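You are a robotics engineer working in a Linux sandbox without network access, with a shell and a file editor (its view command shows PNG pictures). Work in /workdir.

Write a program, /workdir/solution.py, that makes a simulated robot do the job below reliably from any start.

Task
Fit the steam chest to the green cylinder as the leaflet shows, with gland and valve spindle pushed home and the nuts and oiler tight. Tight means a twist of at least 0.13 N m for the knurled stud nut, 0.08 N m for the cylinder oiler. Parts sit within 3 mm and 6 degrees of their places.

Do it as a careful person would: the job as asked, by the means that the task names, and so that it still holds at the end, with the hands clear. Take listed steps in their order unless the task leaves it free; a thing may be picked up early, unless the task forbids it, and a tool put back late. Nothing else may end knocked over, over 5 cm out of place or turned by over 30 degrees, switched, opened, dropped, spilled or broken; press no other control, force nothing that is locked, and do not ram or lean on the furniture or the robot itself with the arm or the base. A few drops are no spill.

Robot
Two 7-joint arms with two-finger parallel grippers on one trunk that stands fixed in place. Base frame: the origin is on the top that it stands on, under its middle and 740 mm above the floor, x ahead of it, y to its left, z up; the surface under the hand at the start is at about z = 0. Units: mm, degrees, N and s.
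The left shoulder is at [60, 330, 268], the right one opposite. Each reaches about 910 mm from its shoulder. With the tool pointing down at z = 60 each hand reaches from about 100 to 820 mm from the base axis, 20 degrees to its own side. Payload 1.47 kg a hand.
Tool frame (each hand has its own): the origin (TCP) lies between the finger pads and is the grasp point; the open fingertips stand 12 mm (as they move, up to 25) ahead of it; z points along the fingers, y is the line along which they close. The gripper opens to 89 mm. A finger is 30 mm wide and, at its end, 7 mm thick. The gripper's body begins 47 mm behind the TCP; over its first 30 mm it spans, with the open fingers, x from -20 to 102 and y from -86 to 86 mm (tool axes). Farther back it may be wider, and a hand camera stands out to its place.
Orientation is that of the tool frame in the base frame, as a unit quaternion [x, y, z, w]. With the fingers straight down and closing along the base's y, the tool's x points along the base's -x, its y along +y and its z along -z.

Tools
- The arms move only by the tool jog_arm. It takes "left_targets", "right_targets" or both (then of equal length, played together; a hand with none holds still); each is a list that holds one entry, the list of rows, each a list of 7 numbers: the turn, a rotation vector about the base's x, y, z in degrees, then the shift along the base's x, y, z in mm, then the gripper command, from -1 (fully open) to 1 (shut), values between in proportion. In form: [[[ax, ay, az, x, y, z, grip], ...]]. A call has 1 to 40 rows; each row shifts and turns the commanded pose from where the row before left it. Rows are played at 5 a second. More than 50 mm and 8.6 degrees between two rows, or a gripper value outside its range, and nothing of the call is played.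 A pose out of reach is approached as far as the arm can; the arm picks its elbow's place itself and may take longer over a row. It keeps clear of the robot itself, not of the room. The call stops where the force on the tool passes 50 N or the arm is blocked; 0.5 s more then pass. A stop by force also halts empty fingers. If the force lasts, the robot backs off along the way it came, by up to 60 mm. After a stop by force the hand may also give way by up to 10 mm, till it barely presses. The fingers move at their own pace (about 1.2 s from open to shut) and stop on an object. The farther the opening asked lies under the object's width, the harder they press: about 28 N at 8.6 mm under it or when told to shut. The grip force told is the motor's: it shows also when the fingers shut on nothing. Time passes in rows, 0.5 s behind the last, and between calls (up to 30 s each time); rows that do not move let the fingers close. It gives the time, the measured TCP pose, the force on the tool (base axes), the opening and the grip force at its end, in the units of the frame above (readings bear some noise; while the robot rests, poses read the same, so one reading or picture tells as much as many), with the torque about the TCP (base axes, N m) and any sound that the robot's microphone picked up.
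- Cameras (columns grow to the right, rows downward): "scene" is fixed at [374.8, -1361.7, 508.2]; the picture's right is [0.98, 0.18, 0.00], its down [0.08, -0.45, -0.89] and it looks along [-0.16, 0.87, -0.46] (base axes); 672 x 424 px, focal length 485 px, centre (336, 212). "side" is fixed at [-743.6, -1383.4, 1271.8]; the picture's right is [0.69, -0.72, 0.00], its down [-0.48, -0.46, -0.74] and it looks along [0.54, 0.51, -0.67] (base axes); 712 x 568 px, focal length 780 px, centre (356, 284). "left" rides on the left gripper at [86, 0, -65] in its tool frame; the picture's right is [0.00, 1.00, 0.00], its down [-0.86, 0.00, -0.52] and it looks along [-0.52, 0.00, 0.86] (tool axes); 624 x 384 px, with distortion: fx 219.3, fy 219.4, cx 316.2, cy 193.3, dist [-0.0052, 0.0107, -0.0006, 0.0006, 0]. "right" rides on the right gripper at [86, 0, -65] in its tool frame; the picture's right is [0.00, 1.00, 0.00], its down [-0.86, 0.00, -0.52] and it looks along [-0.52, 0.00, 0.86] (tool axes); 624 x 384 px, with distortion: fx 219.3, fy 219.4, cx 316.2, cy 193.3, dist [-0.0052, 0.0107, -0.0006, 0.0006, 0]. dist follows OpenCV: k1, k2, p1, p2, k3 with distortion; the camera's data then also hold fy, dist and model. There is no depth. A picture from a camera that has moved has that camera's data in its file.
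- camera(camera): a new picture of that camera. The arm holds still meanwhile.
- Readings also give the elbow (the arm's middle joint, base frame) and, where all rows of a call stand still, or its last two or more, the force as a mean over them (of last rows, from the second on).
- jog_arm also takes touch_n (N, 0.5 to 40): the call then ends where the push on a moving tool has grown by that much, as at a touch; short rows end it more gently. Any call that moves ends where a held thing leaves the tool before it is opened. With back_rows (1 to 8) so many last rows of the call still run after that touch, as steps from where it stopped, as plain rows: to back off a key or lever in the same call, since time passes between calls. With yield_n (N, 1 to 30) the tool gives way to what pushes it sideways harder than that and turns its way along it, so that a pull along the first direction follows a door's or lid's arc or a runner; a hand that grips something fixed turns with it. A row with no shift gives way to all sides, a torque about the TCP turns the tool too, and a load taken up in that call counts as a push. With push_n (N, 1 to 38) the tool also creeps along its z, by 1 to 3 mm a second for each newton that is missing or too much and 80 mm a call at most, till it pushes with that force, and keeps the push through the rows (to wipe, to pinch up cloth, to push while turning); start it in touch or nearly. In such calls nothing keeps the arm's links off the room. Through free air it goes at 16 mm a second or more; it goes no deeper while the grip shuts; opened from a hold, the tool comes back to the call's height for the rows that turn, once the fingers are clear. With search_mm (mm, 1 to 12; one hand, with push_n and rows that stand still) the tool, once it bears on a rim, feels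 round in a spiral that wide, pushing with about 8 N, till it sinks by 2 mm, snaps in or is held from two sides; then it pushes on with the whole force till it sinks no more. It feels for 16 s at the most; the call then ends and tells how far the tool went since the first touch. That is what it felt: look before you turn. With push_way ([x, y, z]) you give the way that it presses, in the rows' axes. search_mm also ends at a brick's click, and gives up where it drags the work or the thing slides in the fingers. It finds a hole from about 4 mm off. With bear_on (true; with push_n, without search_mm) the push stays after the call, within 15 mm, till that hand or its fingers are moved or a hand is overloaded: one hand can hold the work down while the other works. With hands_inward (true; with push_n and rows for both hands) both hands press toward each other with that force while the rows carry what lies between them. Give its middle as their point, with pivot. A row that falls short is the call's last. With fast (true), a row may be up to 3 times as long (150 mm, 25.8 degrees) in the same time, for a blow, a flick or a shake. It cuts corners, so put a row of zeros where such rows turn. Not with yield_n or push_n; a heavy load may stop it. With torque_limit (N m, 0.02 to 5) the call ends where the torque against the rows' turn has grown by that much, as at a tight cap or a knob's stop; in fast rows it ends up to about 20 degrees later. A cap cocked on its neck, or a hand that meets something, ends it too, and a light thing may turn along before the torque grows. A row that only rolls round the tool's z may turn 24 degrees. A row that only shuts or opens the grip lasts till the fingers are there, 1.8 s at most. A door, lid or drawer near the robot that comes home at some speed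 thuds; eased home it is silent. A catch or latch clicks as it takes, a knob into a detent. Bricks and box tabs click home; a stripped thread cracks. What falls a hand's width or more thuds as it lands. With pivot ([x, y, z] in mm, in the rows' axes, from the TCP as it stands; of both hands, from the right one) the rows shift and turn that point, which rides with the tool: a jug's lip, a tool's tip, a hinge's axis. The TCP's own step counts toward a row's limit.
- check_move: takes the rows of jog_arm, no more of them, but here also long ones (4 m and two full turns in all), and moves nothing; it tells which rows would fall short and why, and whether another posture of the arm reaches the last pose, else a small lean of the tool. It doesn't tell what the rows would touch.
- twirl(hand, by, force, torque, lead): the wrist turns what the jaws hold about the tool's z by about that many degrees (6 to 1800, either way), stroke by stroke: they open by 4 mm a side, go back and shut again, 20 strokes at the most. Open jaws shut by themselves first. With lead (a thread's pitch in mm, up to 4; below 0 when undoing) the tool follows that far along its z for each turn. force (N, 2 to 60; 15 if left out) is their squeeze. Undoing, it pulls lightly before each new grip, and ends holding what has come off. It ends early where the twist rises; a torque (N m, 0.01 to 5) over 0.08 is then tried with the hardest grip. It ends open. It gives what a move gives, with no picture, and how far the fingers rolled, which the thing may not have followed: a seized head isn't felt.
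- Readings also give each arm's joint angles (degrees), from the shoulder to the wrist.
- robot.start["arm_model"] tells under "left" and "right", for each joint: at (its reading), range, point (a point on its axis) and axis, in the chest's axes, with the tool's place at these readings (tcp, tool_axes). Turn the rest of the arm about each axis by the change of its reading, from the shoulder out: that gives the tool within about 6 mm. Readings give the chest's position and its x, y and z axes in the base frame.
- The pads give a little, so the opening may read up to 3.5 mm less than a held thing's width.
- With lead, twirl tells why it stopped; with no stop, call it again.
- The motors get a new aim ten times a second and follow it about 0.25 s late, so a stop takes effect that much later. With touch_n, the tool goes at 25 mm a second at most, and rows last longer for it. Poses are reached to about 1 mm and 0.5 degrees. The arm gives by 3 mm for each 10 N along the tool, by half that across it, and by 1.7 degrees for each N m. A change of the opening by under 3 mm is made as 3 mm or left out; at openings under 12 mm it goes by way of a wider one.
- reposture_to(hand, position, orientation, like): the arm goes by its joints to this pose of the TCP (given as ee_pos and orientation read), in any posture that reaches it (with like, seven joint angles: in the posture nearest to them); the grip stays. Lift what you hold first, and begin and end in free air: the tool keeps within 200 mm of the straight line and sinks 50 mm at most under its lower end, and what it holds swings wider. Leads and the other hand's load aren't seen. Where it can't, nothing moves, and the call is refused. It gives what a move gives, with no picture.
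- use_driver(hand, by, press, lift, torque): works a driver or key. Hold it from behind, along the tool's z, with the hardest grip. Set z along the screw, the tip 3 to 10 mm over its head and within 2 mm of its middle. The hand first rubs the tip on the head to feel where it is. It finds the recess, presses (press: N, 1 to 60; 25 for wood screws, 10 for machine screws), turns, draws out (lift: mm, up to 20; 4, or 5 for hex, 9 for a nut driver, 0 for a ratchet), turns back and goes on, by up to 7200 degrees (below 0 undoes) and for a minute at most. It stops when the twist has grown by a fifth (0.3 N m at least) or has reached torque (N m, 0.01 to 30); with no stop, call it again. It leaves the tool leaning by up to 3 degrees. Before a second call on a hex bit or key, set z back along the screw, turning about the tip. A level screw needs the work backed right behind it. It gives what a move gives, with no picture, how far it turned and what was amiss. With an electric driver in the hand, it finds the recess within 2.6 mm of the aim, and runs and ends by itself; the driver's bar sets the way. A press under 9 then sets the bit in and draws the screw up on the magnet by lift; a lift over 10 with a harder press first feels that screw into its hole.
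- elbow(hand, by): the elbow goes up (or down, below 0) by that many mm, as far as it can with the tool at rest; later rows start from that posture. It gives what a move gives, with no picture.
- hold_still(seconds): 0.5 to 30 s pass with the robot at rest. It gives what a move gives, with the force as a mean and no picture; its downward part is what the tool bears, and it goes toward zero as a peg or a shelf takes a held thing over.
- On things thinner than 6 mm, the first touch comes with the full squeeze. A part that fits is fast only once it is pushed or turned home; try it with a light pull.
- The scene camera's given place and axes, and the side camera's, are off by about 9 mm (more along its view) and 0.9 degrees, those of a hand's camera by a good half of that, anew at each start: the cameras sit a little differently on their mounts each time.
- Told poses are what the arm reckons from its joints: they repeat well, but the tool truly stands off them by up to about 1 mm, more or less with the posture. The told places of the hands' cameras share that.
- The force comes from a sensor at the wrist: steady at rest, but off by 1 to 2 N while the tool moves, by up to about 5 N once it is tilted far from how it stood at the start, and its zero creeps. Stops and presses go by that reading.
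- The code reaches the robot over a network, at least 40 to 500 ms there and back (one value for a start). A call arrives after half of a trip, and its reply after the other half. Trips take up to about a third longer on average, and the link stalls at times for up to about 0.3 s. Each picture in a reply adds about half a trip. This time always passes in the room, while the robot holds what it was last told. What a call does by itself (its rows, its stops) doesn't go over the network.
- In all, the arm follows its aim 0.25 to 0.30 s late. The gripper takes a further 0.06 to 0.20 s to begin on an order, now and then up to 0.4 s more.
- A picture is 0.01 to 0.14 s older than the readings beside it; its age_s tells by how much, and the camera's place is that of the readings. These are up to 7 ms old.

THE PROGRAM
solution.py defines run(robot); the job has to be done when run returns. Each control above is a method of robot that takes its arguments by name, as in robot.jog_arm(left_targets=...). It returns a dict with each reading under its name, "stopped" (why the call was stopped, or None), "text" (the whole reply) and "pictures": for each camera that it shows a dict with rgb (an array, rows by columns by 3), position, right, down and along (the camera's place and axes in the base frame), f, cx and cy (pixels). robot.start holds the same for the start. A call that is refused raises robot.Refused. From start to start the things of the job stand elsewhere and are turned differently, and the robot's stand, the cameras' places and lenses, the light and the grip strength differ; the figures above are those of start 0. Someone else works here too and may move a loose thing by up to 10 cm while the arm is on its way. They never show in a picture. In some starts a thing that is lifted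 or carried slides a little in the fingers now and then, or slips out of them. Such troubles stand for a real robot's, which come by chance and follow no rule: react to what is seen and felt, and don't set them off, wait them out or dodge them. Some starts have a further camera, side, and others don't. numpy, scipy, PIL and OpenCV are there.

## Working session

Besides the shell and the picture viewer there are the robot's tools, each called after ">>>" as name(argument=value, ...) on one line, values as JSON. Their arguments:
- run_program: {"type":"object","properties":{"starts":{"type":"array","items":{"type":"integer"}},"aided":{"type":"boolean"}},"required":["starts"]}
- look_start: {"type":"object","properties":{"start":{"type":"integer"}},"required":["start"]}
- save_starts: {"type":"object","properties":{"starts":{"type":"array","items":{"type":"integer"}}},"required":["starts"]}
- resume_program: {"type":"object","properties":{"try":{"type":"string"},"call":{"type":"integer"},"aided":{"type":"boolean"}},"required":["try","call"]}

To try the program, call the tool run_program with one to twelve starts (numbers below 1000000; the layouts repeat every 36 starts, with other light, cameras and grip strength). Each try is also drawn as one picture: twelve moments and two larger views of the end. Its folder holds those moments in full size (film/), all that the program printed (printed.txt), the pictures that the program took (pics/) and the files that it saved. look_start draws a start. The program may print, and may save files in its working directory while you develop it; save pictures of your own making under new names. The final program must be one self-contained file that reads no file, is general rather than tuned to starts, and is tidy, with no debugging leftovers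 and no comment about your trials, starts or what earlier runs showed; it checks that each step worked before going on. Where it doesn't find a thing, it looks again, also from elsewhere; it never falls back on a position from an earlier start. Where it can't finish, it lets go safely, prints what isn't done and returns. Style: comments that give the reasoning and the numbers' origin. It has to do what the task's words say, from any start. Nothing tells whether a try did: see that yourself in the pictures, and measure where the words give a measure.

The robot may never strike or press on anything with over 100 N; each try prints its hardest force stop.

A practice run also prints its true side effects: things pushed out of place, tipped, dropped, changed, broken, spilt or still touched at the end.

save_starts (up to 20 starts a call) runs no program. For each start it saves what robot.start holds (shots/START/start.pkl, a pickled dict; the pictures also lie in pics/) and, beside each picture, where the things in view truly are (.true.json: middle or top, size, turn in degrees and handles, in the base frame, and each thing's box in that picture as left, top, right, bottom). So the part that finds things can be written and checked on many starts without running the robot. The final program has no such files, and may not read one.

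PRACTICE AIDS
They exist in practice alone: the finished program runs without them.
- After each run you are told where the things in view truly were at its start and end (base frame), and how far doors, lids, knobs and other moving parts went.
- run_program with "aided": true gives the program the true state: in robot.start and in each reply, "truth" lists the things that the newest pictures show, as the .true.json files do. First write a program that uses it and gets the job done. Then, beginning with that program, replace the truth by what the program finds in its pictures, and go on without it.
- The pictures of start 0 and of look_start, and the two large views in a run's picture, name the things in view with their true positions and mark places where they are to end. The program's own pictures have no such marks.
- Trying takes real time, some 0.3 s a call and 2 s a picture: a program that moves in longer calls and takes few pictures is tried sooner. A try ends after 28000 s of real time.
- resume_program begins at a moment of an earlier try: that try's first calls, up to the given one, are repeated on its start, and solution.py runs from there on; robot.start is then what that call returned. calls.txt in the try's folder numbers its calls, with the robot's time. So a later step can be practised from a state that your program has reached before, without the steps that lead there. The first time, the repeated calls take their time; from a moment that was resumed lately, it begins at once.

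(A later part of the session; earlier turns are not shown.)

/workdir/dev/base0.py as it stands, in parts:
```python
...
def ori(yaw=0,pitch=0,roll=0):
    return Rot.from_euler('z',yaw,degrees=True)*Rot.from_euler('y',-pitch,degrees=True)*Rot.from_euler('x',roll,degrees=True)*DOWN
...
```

View /workdir/dev/m.png

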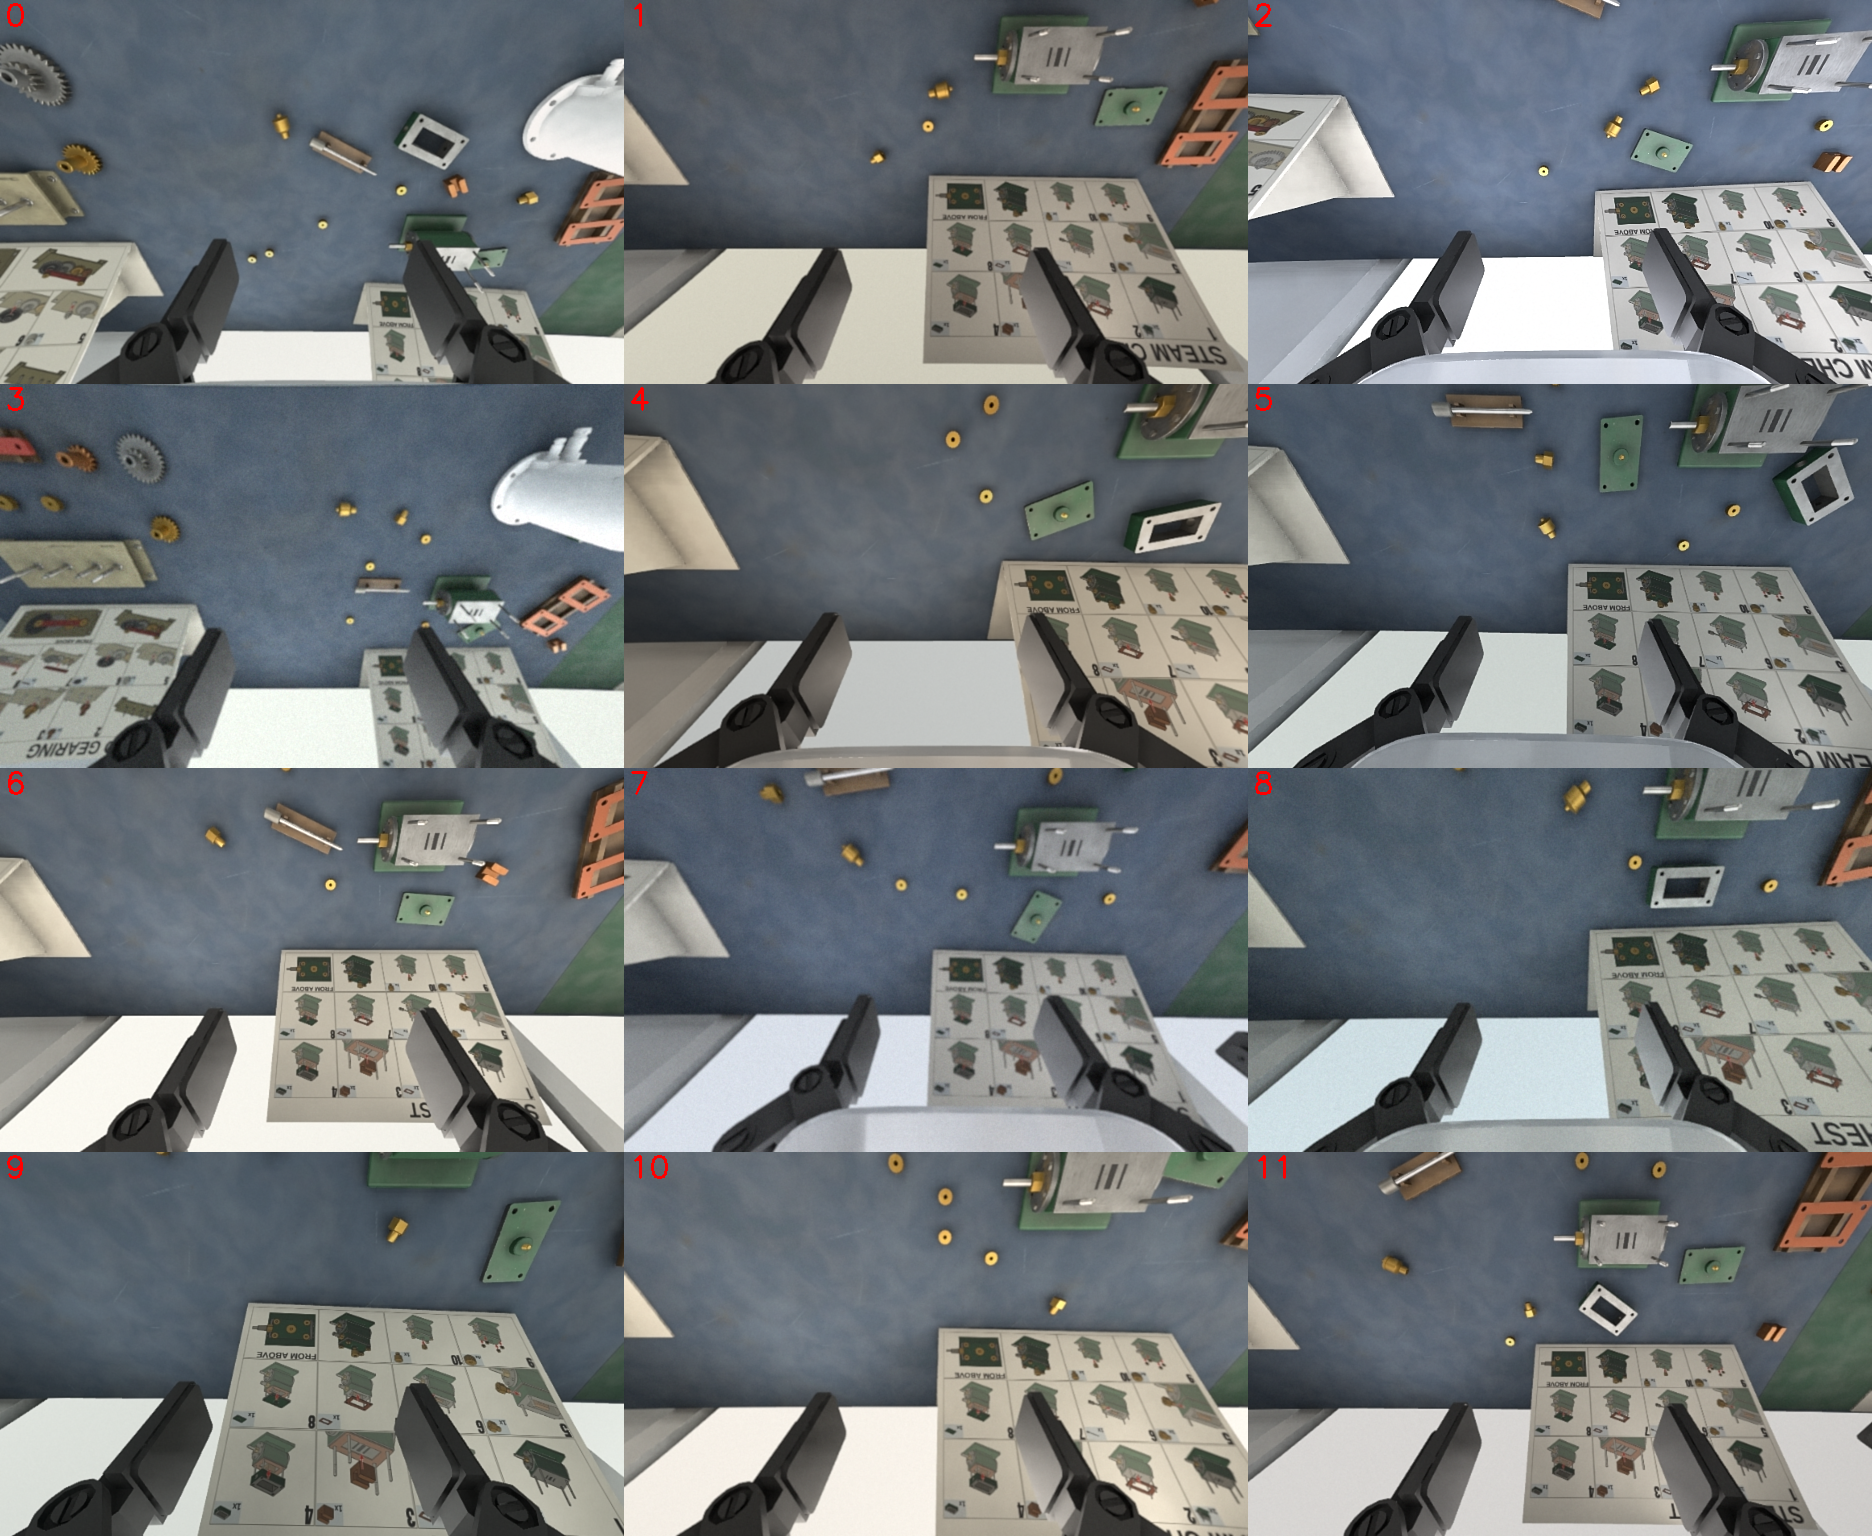

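```bash
cd /workdir; cat > dev/meas.py <<'E'
import pickle,glob,numpy as np,re,sys,cv2
sys.path.insert(0,'/workdir/dev')
from base0 import ori,Rot
from scipy.optimize import least_squares
from scipy.ndimage import map_coordinates
np.set_printoptions(precision=2,suppress=True,linewidth=150)
D='/workdir/runs/005_start5/'
TCP={}
for l in open(D+'printed.txt'):
    nm,h=l.split()[:2]; g=re.findall(r'\[([^\]]*)\]',l)
    TCP[nm]=(h,np.array(eval(g[1])),ori(*[float(x) for x in g[2].split()]))
class V:
    def __init__(s,nm,src='cam'):
        h,t,R=TCP[nm]; s.h=h; s.nm=nm
        p=pickle.load(open(D+nm+'.pkl','rb'))['pictures'][h]; s.p=p
        s.R0=Rot.from_matrix(np.array([p['right'],p['down'],p['along']]).T).as_matrix()
        s.t0=p['position'] if src=='cam' else t+R.apply([86,0,-65])
        s.rgb=p['rgb']; s.f=cv2.GaussianBlur(p['rgb'].astype(np.float32),(0,0),.6); s.cal(np.zeros(6))
    def cal(s,c):
        s.R=s.R0@Rot.from_rotvec(c[3:],degrees=True).as_matrix(); s.t=s.t0+s.R0@c[:3]; return s
    def proj(s,P):
        Q=(np.asarray(P,float)-s.t)@s.R; x=Q[...,0]/Q[...,2]; y=Q[...,1]/Q[...,2]; k1,k2,p1,p2,k3=s.p['dist']; r=x*x+y*y
        d=1+r*(k1+r*k2)
        return np.stack([(x*d+2*p1*x*y+p2*(r+2*x*x))*s.p['f']+s.p['cx'],(y*d+p1*(r+2*y*y)+2*p2*x*y)*s.p['fy']+s.p['cy']],-1)
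    def rect(s,o,ex,ey,w,h,k=6):
        a,b=np.meshgrid((np.arange(w*k)+.5)/k-w/2,-((np.arange(h*k)+.5)/k-h/2))
        uv=s.proj(np.array(o)+a[...,None]*np.array(ex)+b[...,None]*np.array(ey)).astype(np.float32)
        im=cv2.remap(s.rgb[:,:,::-1],uv[...,0],uv[...,1],cv2.INTER_CUBIC)
        ov=im.copy()
        for x in range(-w//20*10,w//2,10): cv2.line(ov,(int((x+w/2)*k),0),(int((x+w/2)*k),h*k),(0,0,255) if x==0 else (0,255,255),1)
        for y in range(-h//20*10,h//2,10): cv2.line(ov,(0,int((h/2-y)*k)),(w*k,int((h/2-y)*k)),(0,0,255) if y==0 else (0,255,255),1)
        return cv2.addWeighted(im,.65,ov,.35,0)
    def search(s,P,T,r):
        u=s.proj(P); d=s.proj(P+T*.1)-u; d/=np.linalg.norm(d,axis=1)[:,None]; n=np.c_[d[:,1],-d[:,0]]
        o=np.arange(-r-.5,r+.6,.25); q=u[:,None]+o[None,:,None]*n[:,None]
        I=np.stack([map_coordinates(s.f[...,c],[q[...,1],q[...,0]],order=3,mode='nearest',prefilter=False) for c in range(3)],-1)
        g=np.linalg.norm(I[:,4:]-I[:,:-4],axis=2); k=g.argmax(1); ok=(k>0)&(k<g.shape[1]-1); k=np.clip(k,1,g.shape[1]-2); i=np.arange(len(P))
        a,b,c=g[i,k-1],g[i,k],g[i,k+1]; off=o[k+2]+.25*.5*(a-c)/(a-2*b+c-1e-9)
        return u+off[:,None]*n,n,ok&(b>6)
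def poly(pts,z,n=10,m=.12):
    pts=np.array(pts,float); P=[];T=[]
    for a,b in zip(pts,np.roll(pts,-1,0)):
        for t in np.linspace(m,1-m,n): P.append([*(a+(b-a)*t),z]); T.append([*((b-a)/np.linalg.norm(b-a)),0])
    return np.array(P),np.array(T)
def rect(cx,cy,a,b,z,n=10,m=.12): return poly([(cx-a,cy-b),(cx+a,cy-b),(cx+a,cy+b),(cx-a,cy+b)],z,n,m)
def circ(cx,cy,r,z,n=16):
    a=np.arange(n)*2*np.pi/n; return np.c_[cx+r*np.cos(a),cy+r*np.sin(a),np.full(n,z)],np.c_[-np.sin(a),np.cos(a),0*a]
def cat(L): return np.vstack([l[0] for l in L]),np.vstack([l[1] for l in L])
def place(E,x,y,yaw,z=0):
    R=Rot.from_euler('z',yaw,degrees=True).as_matrix(); return E[0]@R.T+[x,y,z],E[1]@R.T
def fit(fun,x,radii=(4,3,2,1.5,1.5),prior=None):
    # fun(x) -> list of (view,P,T), views calibrated as a side effect
    x=np.array(x,float); x0=x.copy()
    for r in radii:
        obs=[v.search(P,T,r) for v,P,T in fun(x)]
        def res(x):
            o=np.concatenate([((v.proj(P)-u)*n).sum(1)[ok] for (v,P,T),(u,n,ok) in zip(fun(x),obs)])
            return o if prior is None else np.r_[o,(x-x0)*prior]
        s=least_squares(res,x,loss='cauchy',f_scale=r/5); x=s.x
    print('med',np.median(np.abs(s.fun)).round(3),len(s.fun)); return x
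def grid(ims,nc,fn='/workdir/dev/m.png'):
    h=max(i.shape[0] for i in ims); w=max(i.shape[1] for i in ims)
    nr=-(-len(ims)//nc); M=np.zeros((nr*h,nc*w,3),np.uint8)
    for k,i in enumerate(ims): M[k//nc*h:k//nc*h+i.shape[0],k%nc*w:k%nc*w+i.shape[1]]=i
    cv2.imwrite(fn,M)
E
cat > dev/m1.py <<'E'
from meas import *
# middle port centre as a dark blob in every view -> first hand-eye
vs=[V(f'cyl{k}') for k in range(1,11)]
obs=[]
for v in vs:
    g=v.rgb.astype(float).mean(2); u=v.proj([296,17,76]).astype(int); sub=g[u[1]-22:u[1]+22,u[0]-22:u[0]+22]
    n,l,st,c=cv2.connectedComponentsWithStats((sub<np.median(sub)*.75).astype(np.uint8))
    k=min((i for i in range(1,n) if st[i,4]>40),key=lambda i:np.linalg.norm(c[i]-22)); obs.append(c[k]+u-22); print(c[k]-22,st[k,4])
s=least_squares(lambda x:np.r_[np.concatenate([v.cal(x[:6]).proj(x[6:])-o for v,o in zip(vs,obs)]),x[:3]*.03,x[3:6]*.3],[0]*6+[296,17,76])
print(s.x,s.fun)
grid([v.rect(s.x[6:],[0,-1,0],[1,0,0],120,80,5) for v in vs[:9]],3)
E
cd dev; python3 m1.py
```

```text
[-0.63 -3.24] 149
[-2.48 -1.14] 145
[ 1.12 -1.78] 136
[1.34 0.39] 150
[1.5  1.38] 110
[2.5 0. ] 114
[0.62 1.88] 137
[-2.16  3.38] 141
[-2.69  3.03] 118
[-5.  0.] 133
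[  4.38  -0.39  -0.54  -0.46  -0.88  -0.17 295.51  14.25  77.36] [-0.45  0.08  0.1  -0.12  0.17 -0.07  0.1   0.5  -0.1  -0.12  0.03 -0.09 -0.09  0.06  0.03 -0.31  0.17  0.19  0.03 -0.1   0.13 -0.01 -0.02 -0.14
 -0.26 -0.05]
```

View /workdir/dev/m.png

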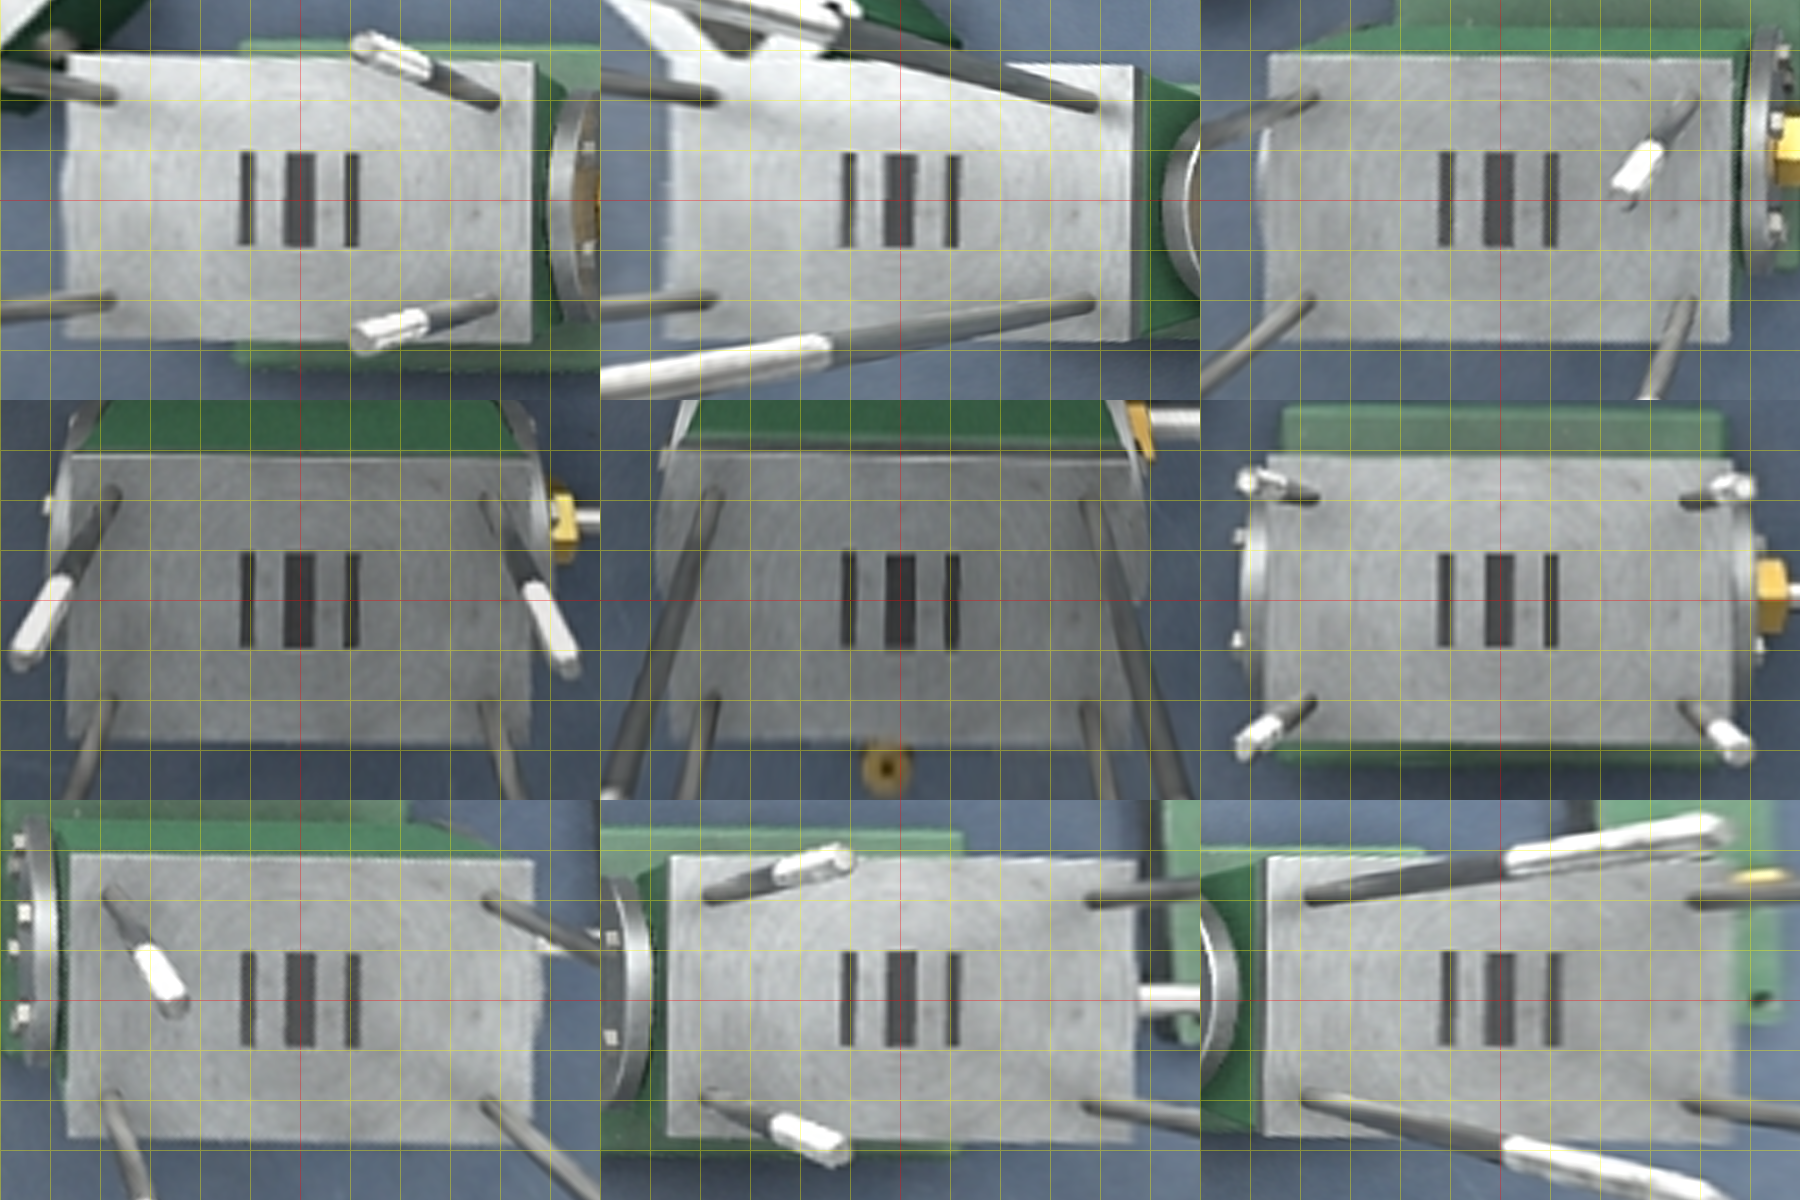

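```bash
cd /workdir/dev; cat >> meas.py <<'E'
def sil(v,A,B,r1,r2=None,n=6,m=.1):
    r2=r1 if r2 is None else r2
    A=np.array(A,float);B=np.array(B,float); ax=(B-A)/np.linalg.norm(B-A); P=[];T=[]
    for t in np.linspace(m,1-m,n):
        c=A+(B-A)*t; r=r1+(r2-r1)*t; w=v.t-c; w=w-ax*(w@ax); d=np.linalg.norm(w); w/=d; s=np.cross(ax,w); k=r/d
        for sg in (1,-1): P.append(c+r*(k*w+sg*np.sqrt(1-k*k)*s)); T.append(ax)
    return np.array(P),np.array(T)
def overlay(v,P,k=5,pad=12):
    u=v.proj(P); a=np.maximum(u.min(0).astype(int)-pad,0); b=u.max(0).astype(int)+pad
    im=cv2.resize(v.rgb[a[1]:b[1],a[0]:b[0],::-1],None,fx=k,fy=k,interpolation=cv2.INTER_CUBIC)
    for p in (u-a+.5)*k-.5: cv2.circle(im,(int(p[0]*16),int(p[1]*16)),20,(0,0,255),-1,16,4)
    return im
E
cat > m2.py <<'E'
from meas import *
for src in ('tcp','cam'):
  vs=[V(f'cyl{k}',src) for k in range(1,11)]
  def fun(x):
    cx,cy,cz,yaw,a,b,pw,pl,sx,sw,ux,uy,r1,r2=x[6:]
    E=place(cat([rect(0,0,a,b,0,10,.2),rect(0,0,pw,pl,0,5,.3),rect(sx,0,sw,pl,0,5,.35),rect(-sx,0,sw,pl,0,5,.35)]),cx,cy,yaw,cz)
    out=[]
    for v in vs:
        v.cal(x[:6]); L=[E]
        for i in (1,-1):
            for j in (1,-1):
                p=place((np.array([[i*ux,j*uy,0]]),np.zeros((1,3))),cx,cy,yaw,cz)[0][0]
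                L+=[sil(v,p+[0,0,3],p+[0,0,28],r1),sil(v,p+[0,0,35],p+[0,0,48],r2)]
        out.append((v,*cat(L)))
    return out
  x=fit(fun,[4.38,-.39,-.54,-.46,-.88,-.17,295.5,14.25,77.3,-90.3,46.5,28.3,3,9.4,10.4,1.5,38,20.3,2,2.5],radii=(2,2,1.5,1.5,1.2,1.2))
  print(src,x)
grid([overlay(v,P,4) for v,P,T in fun(x)][:9],3)
E
python3 m2.py
```

```text
med 0.206 1619
tcp [  2.88   1.91 -15.85   0.25  -0.34  -0.96 296.28  15.02  78.29 -89.74  50.06  30.6    3.25  10.19  11.24   1.6   40.85  22.     2.49   2.55]
med 0.143 1678
cam [  3.52   2.02 -11.53   0.22  -0.56  -0.77 295.67  14.22  78.05 -90.    48.94  29.9    3.18   9.99  10.98   1.55  39.87  21.49   2.46   2.52]
```

View /workdir/dev/m.png

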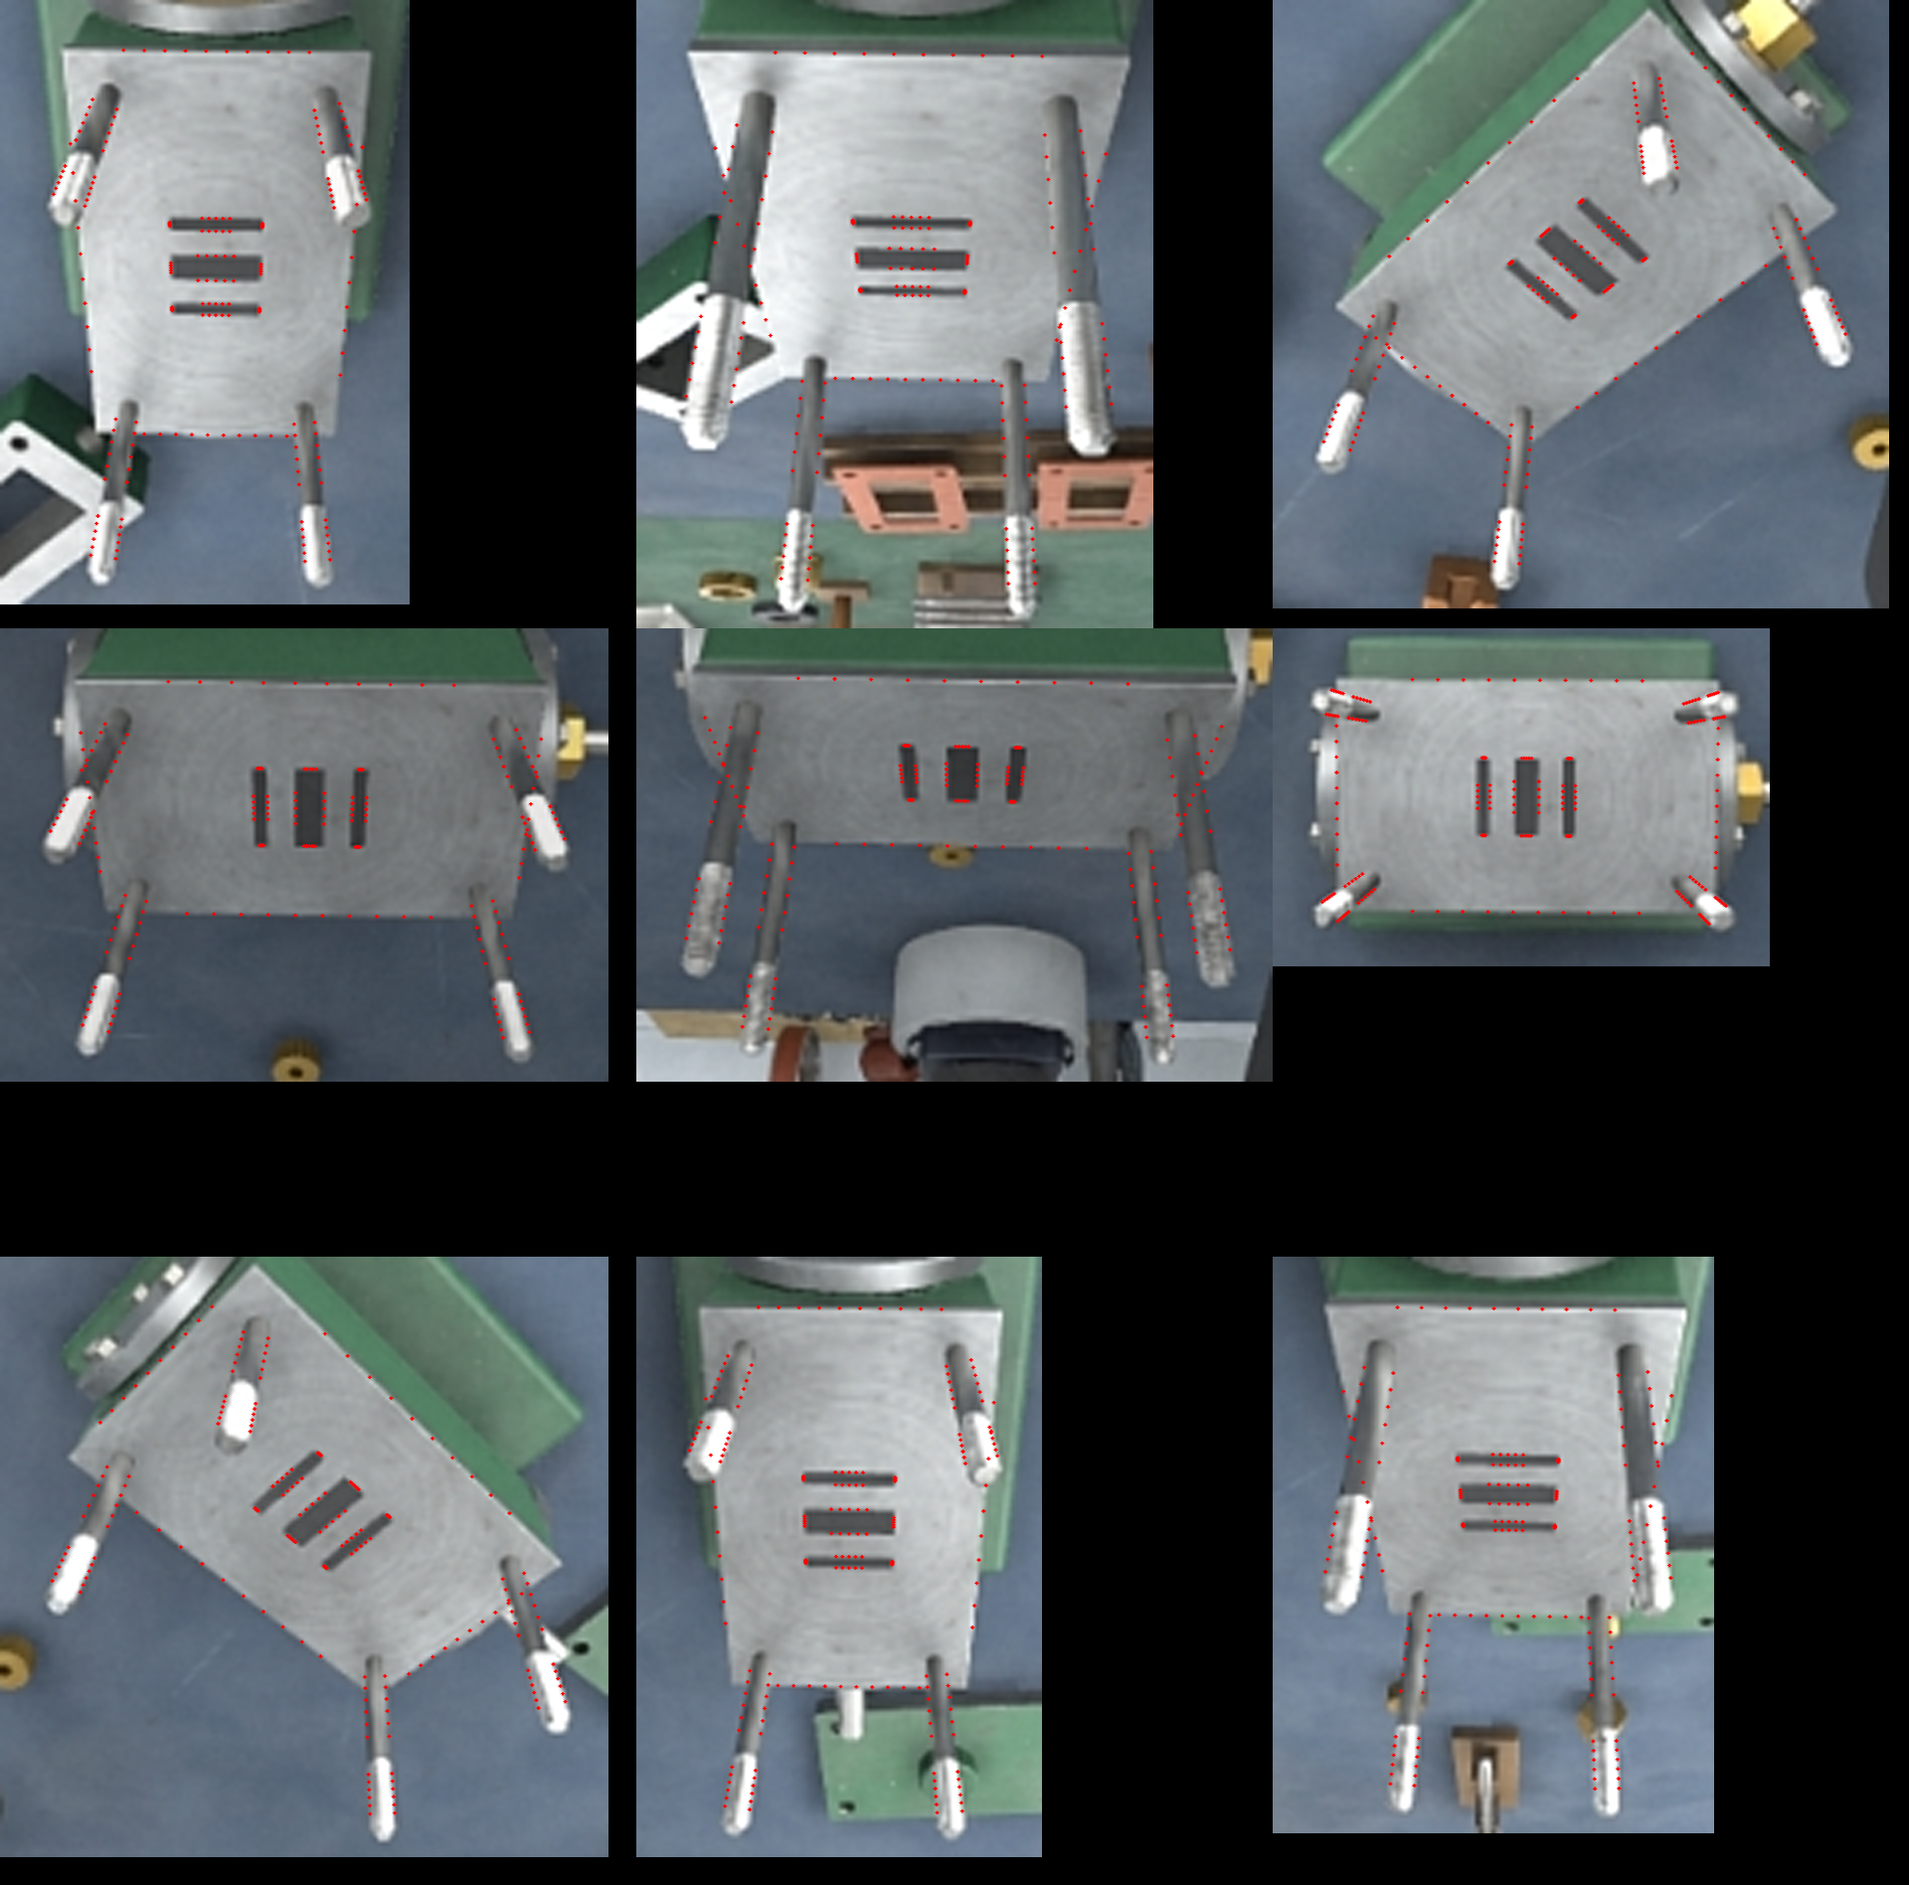

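```bash
cd /workdir/dev; cat > m3.py <<'E'
from meas import *
vs=[V(f'cyl{k}') for k in range(1,11)]; cs=[V(n) for n in ('cover0','cover1','cyl6','cyl4','cyl3')]; ns=[V(n) for n in ('nut0','spin0','spin1','cyl4','cyl6')]
def fun(x):
    cx,cy,cz,yaw,a,b,pw,pl,sx,sw,ux,uy,r1,r2=x[6:20]
    E=place(cat([rect(0,0,a,b,0,10,.2),rect(0,0,pw,pl,0,5,.3),rect(sx,0,sw,pl,0,5,.35),rect(-sx,0,sw,pl,0,5,.35)]),cx,cy,yaw,cz)
    out=[]
    for v in vs:
        v.cal(x[:6]); L=[E]
        for i in (1,-1):
            for j in (1,-1):
                p=place((np.array([[i*ux,j*uy,0]]),np.zeros((1,3))),cx,cy,yaw,cz)[0][0]
                L+=[sil(v,p+[0,0,3],p+[0,0,28],r1),sil(v,p+[0,0,35],p+[0,0,48],r2)]
        out.append((v,*cat(L)))
    cx,cy,cz,yaw,a,b,hx,hy,hr=x[20:29]
    E=place(cat([rect(0,0,a,b,0,10,.1)]+[circ(i*hx,j*hy,hr,0) for i in (1,-1) for j in (1,-1)]),cx,cy,yaw,cz)
    for v in cs: out.append((v.cal(x[:6]),*E))
    cx,cy,cz,r=x[29:]
    for v in ns: out.append((v.cal(x[:6]),*circ(cx,cy,r,cz)))
    return out
x=fit(fun,[3.52,2.02,-11.53,0.22,-0.56,-0.77,295.67,14.22,78.05,-90.,48.94,29.9,3.18,9.99,10.98,1.55,39.87,21.49,2.46,2.52, 332,-135,6,-175,48,29,40,21.5,3.3, 244,-230,12,3],radii=(3,2,1.5,1.5,1.2,1.2))
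print(x[:6],x[6:20],x[20:29],x[29:],sep='\n')
grid([overlay(v,P,4) for v,P,T in fun(x)][10:],4)
E
python3 m3.py
```

```text
med 0.134 2242
[  3.61   1.93 -11.9    0.2   -0.59  -0.75]
[295.67  14.23  77.99 -90.03  49.05  29.97   3.18  10.01  11.     1.55  39.97  21.54   2.47   2.53]
[ 331.89 -136.32    7.98 -175.36   48.07   29.05   40.04   21.51    2.95]
[ 243.56 -230.85   12.32    2.59]
```

```bash
cd /workdir/dev; cat > m4.py <<'E'
from meas import *
exec(open('m3.py').read().split('x=fit')[0])
Rn=Rot.from_euler('ZYX',[90,0,-31.15],degrees=True).as_matrix()
allv=vs+cs+ns
for v in allv:
    v.tc=v.t0.copy(); v.tt=TCP[v.nm][1]+v.R0@Rn.T@[86,0,-65]; print(v.nm,v.tc-v.tt)
x0=[3.61,1.93,-11.9,0.2,-0.59,-0.75,295.67,14.23,77.99,-90.03,49.05,29.97,3.18,10.01,11.,1.55,39.97,21.54,2.47,2.53,331.89,-136.32,7.98,-175.36,48.07,29.05,40.04,21.51,2.95,243.56,-230.85,12.32,2.59]
for al in (-1,0,.5,1,1.5,2):
    for v in allv: v.t0=v.tt+al*(v.tc-v.tt)
    x=fit(fun,x0,radii=(3,2,1.5,1.2)); print(al,x[:6],x[6:10],x[20:26],x[29:])
E
python3 m4.py
```

```text
cyl1 [-0.85 -1.48 -0.4 ]
cyl2 [-0.41 -0.95 -0.49]
cyl3 [-0.18 -0.71 -0.1 ]
cyl4 [-0.17 -1.64 -0.16]
cyl5 [-0.24 -0.98 -0.65]
cyl6 [-0.34 -0.94 -0.11]
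cyl7 [-0.55 -0.6  -0.56]
cyl8 [-0.39 -0.64 -0.31]
cyl9 [-0.65 -0.45 -0.17]
cyl10 [-0.9  -0.84 -0.1 ]
cover0 [-0.79 -1.07  0.15]
cover1 [-0.39 -0.93 -0.22]
cyl6 [-0.34 -0.94 -0.11]
cyl4 [-0.17 -1.64 -0.16]
cyl3 [-0.18 -0.71 -0.1 ]
nut0 [-0.28 -0.49 -0.33]
spin0 [-0.45 -1.01 -0.02]
spin1 [ 0.11 -0.76 -0.2 ]
cyl4 [-0.17 -1.64 -0.16]
cyl6 [-0.34 -0.94 -0.11]
med 0.221 2067
-1 [  3.26   1.32 -11.75   0.13  -0.48  -0.88] [296.74  15.97  78.69 -89.85] [ 333.09 -134.69    8.11 -175.14   48.05   29.  ] [ 244.39 -229.77   12.71    2.59]
med 0.178 2213
0 [  3.31   1.65 -11.97   0.17  -0.49  -0.82] [296.21  15.07  78.4  -89.92] [ 332.54 -135.51    8.08 -175.19   48.05   29.03] [ 243.92 -230.27   12.52    2.6 ]
med 0.142 2244
0.5 [  3.4    1.71 -11.96   0.17  -0.52  -0.79] [295.94  14.64  78.18 -89.97] [ 332.21 -135.91    7.95 -175.25   48.09   29.05] [ 243.76 -230.55   12.4     2.6 ]
med 0.135 2240
1 [  3.61   1.93 -11.9    0.2   -0.59  -0.75] [295.67  14.23  77.99 -90.03] [ 331.89 -136.32    7.98 -175.36   48.07   29.05] [ 243.56 -230.85   12.33    2.59]
med 0.185 2237
1.5 [  3.76   2.07 -11.88   0.22  -0.65  -0.74] [295.4   13.76  77.77 -90.05] [ 331.62 -136.72    8.   -175.41   48.     29.08] [ 243.36 -231.14   12.29    2.6 ]
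med 0.235 2210
2 [  3.9    2.34 -12.2    0.27  -0.69  -0.71] [295.14  13.3   77.55 -90.09] [ 331.47 -137.19    8.11 -175.42   47.97   29.08] [ 243.19 -231.43   12.37    2.62]
```

```bash
cd /workdir/dev; cat > m5.py <<'E'
from meas import *
ch=[V(f'chest{k}') for k in range(3)]; gs=[V(f'gasket{k}') for k in range(2)]; va=[V(f'valve{k}') for k in range(2)]
def plate(x,z):
    cx,cy,yaw,hr,wa,wb,hx,hy=x
    return place(cat([rect(0,0,48,29,0,10,.1),rect(0,0,wa,wb,0,10,.1)]+[circ(i*hx,j*hy,hr,0) for i in (1,-1) for j in (1,-1)]),cx,cy,yaw,z)
# seed from hole centres
H={'chest0':[(1093,1265),(1259,1266),(1235,1487),(1115,1486)],'chest1':[(1506,1330),(1788,1331),(1766,1447),(1527,1446)],'chest2':[(152,1660),(318,1661),(294,1881),(173,1881)]}
def px(p): q=np.array(p)*1920/1882; return np.c_[q[:,0]%480/2+196,q[:,1]%400/2+93]-.25
def r0(x):
    o=[]
    for v in ch:
        u=v.cal(x[:6]).proj(place((np.array([[i*40,j*21.5,0] for i in (1,-1) for j in (1,-1)]),np.zeros((4,3))),*x[6:9],26)[0]); h=px(H[v.nm])
        o.append((u-h[np.linalg.norm(u[:,None]-h,axis=2).argmin(1)]).ravel())
    return np.concatenate(o)
s=least_squares(r0,[0]*6+[375,160,-134]); print(s.x,np.abs(s.fun).max())
def fun(x):
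    return [(v.cal(x[:6]),*plate(x[6:14],26)) for v in ch]+[(v.cal(x[:6]),*plate(x[14:22],22)) for v in gs]
x=fit(fun,[*s.x,3.2,31,15,40,21.5,303,318,-84,3.3,31,15,40,21.5],radii=(4,3,2,1.5,1.2,1.2))
print(x[:6],x[6:14],x[14:],sep='\n')
cl=x[:6]; cr=np.array([3.61,1.93,-11.9,0.2,-0.59,-0.75])
def ax(y): y=np.radians(y); return np.array([np.cos(y),np.sin(y),0]),np.array([-np.sin(y),np.cos(y),0])
Z=np.array([0,0,1.])
ims=[]
ex,ey=ax(x[8]); c=np.array([*x[6:8],13])
ims.append(ch[0].rect(c+ex*48,ey,Z,60,40,8)); ims.append(ch[0].rect(c-ex*x[10],ey,Z,60,40,8)); ims.append(ch[2].rect(c+ex*x[10],ey,Z,60,40,8))
ex,ey=ax(128); c=np.array([186,191,22])
ims+=[v.cal(cl).rect(c,ex,ey,60,40,8) for v in va]
ims.append(va[0].rect(c-ex*15-Z*11,ey,Z,60,40,8))
ex,ey=ax(30); c=np.array([440,-246,12.5])
ims+=[V(n).cal(cr).rect(c,ex,ey,60,40,8) for n in ('oiler1','oiler3','oiler0')]
ex,ey=ax(75); c=np.array([324,-307,10])
ims+=[V(n).cal(cr).rect(c,ex,ey,60,40,8) for n in ('spin1','gland1','gland0')]
ex,ey=ax(-91); c=np.array([280,-324,25])
ims+=[V('spin1').cal(cr).rect(c+ex*k,ex,ey,60,40,8) for k in (-40,0,40)]
ex,ey=ax(-175.36); c=np.array([331.9,-136.3,20])
ims+=[V('cover0').cal(cr).rect(c,ex,Z,60,40,8),V('cyl5').cal(cr).rect(c,ey,Z,60,40,8),V('cyl5').cal(cr).rect([295.67+21.5,14.23-40,120],[0,-1,0],Z,60,40,8)]
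grid(ims,3)
E
python3 m5.py
```

```text
[-57.51  19.27  11.11  -0.47  26.26 -43.46 375.82 160.62 -83.67] 0.28575156306283134
med 0.134 502
[ 41.12   6.51   3.59  -0.49 -17.13  27.95]
[ 375.68  160.86 -167.22    3.11   32.03   15.02   40.04   21.5 ]
[ 303.07  321.97 -170.17    3.08   30.37   17.72   40.92   22.46]
```

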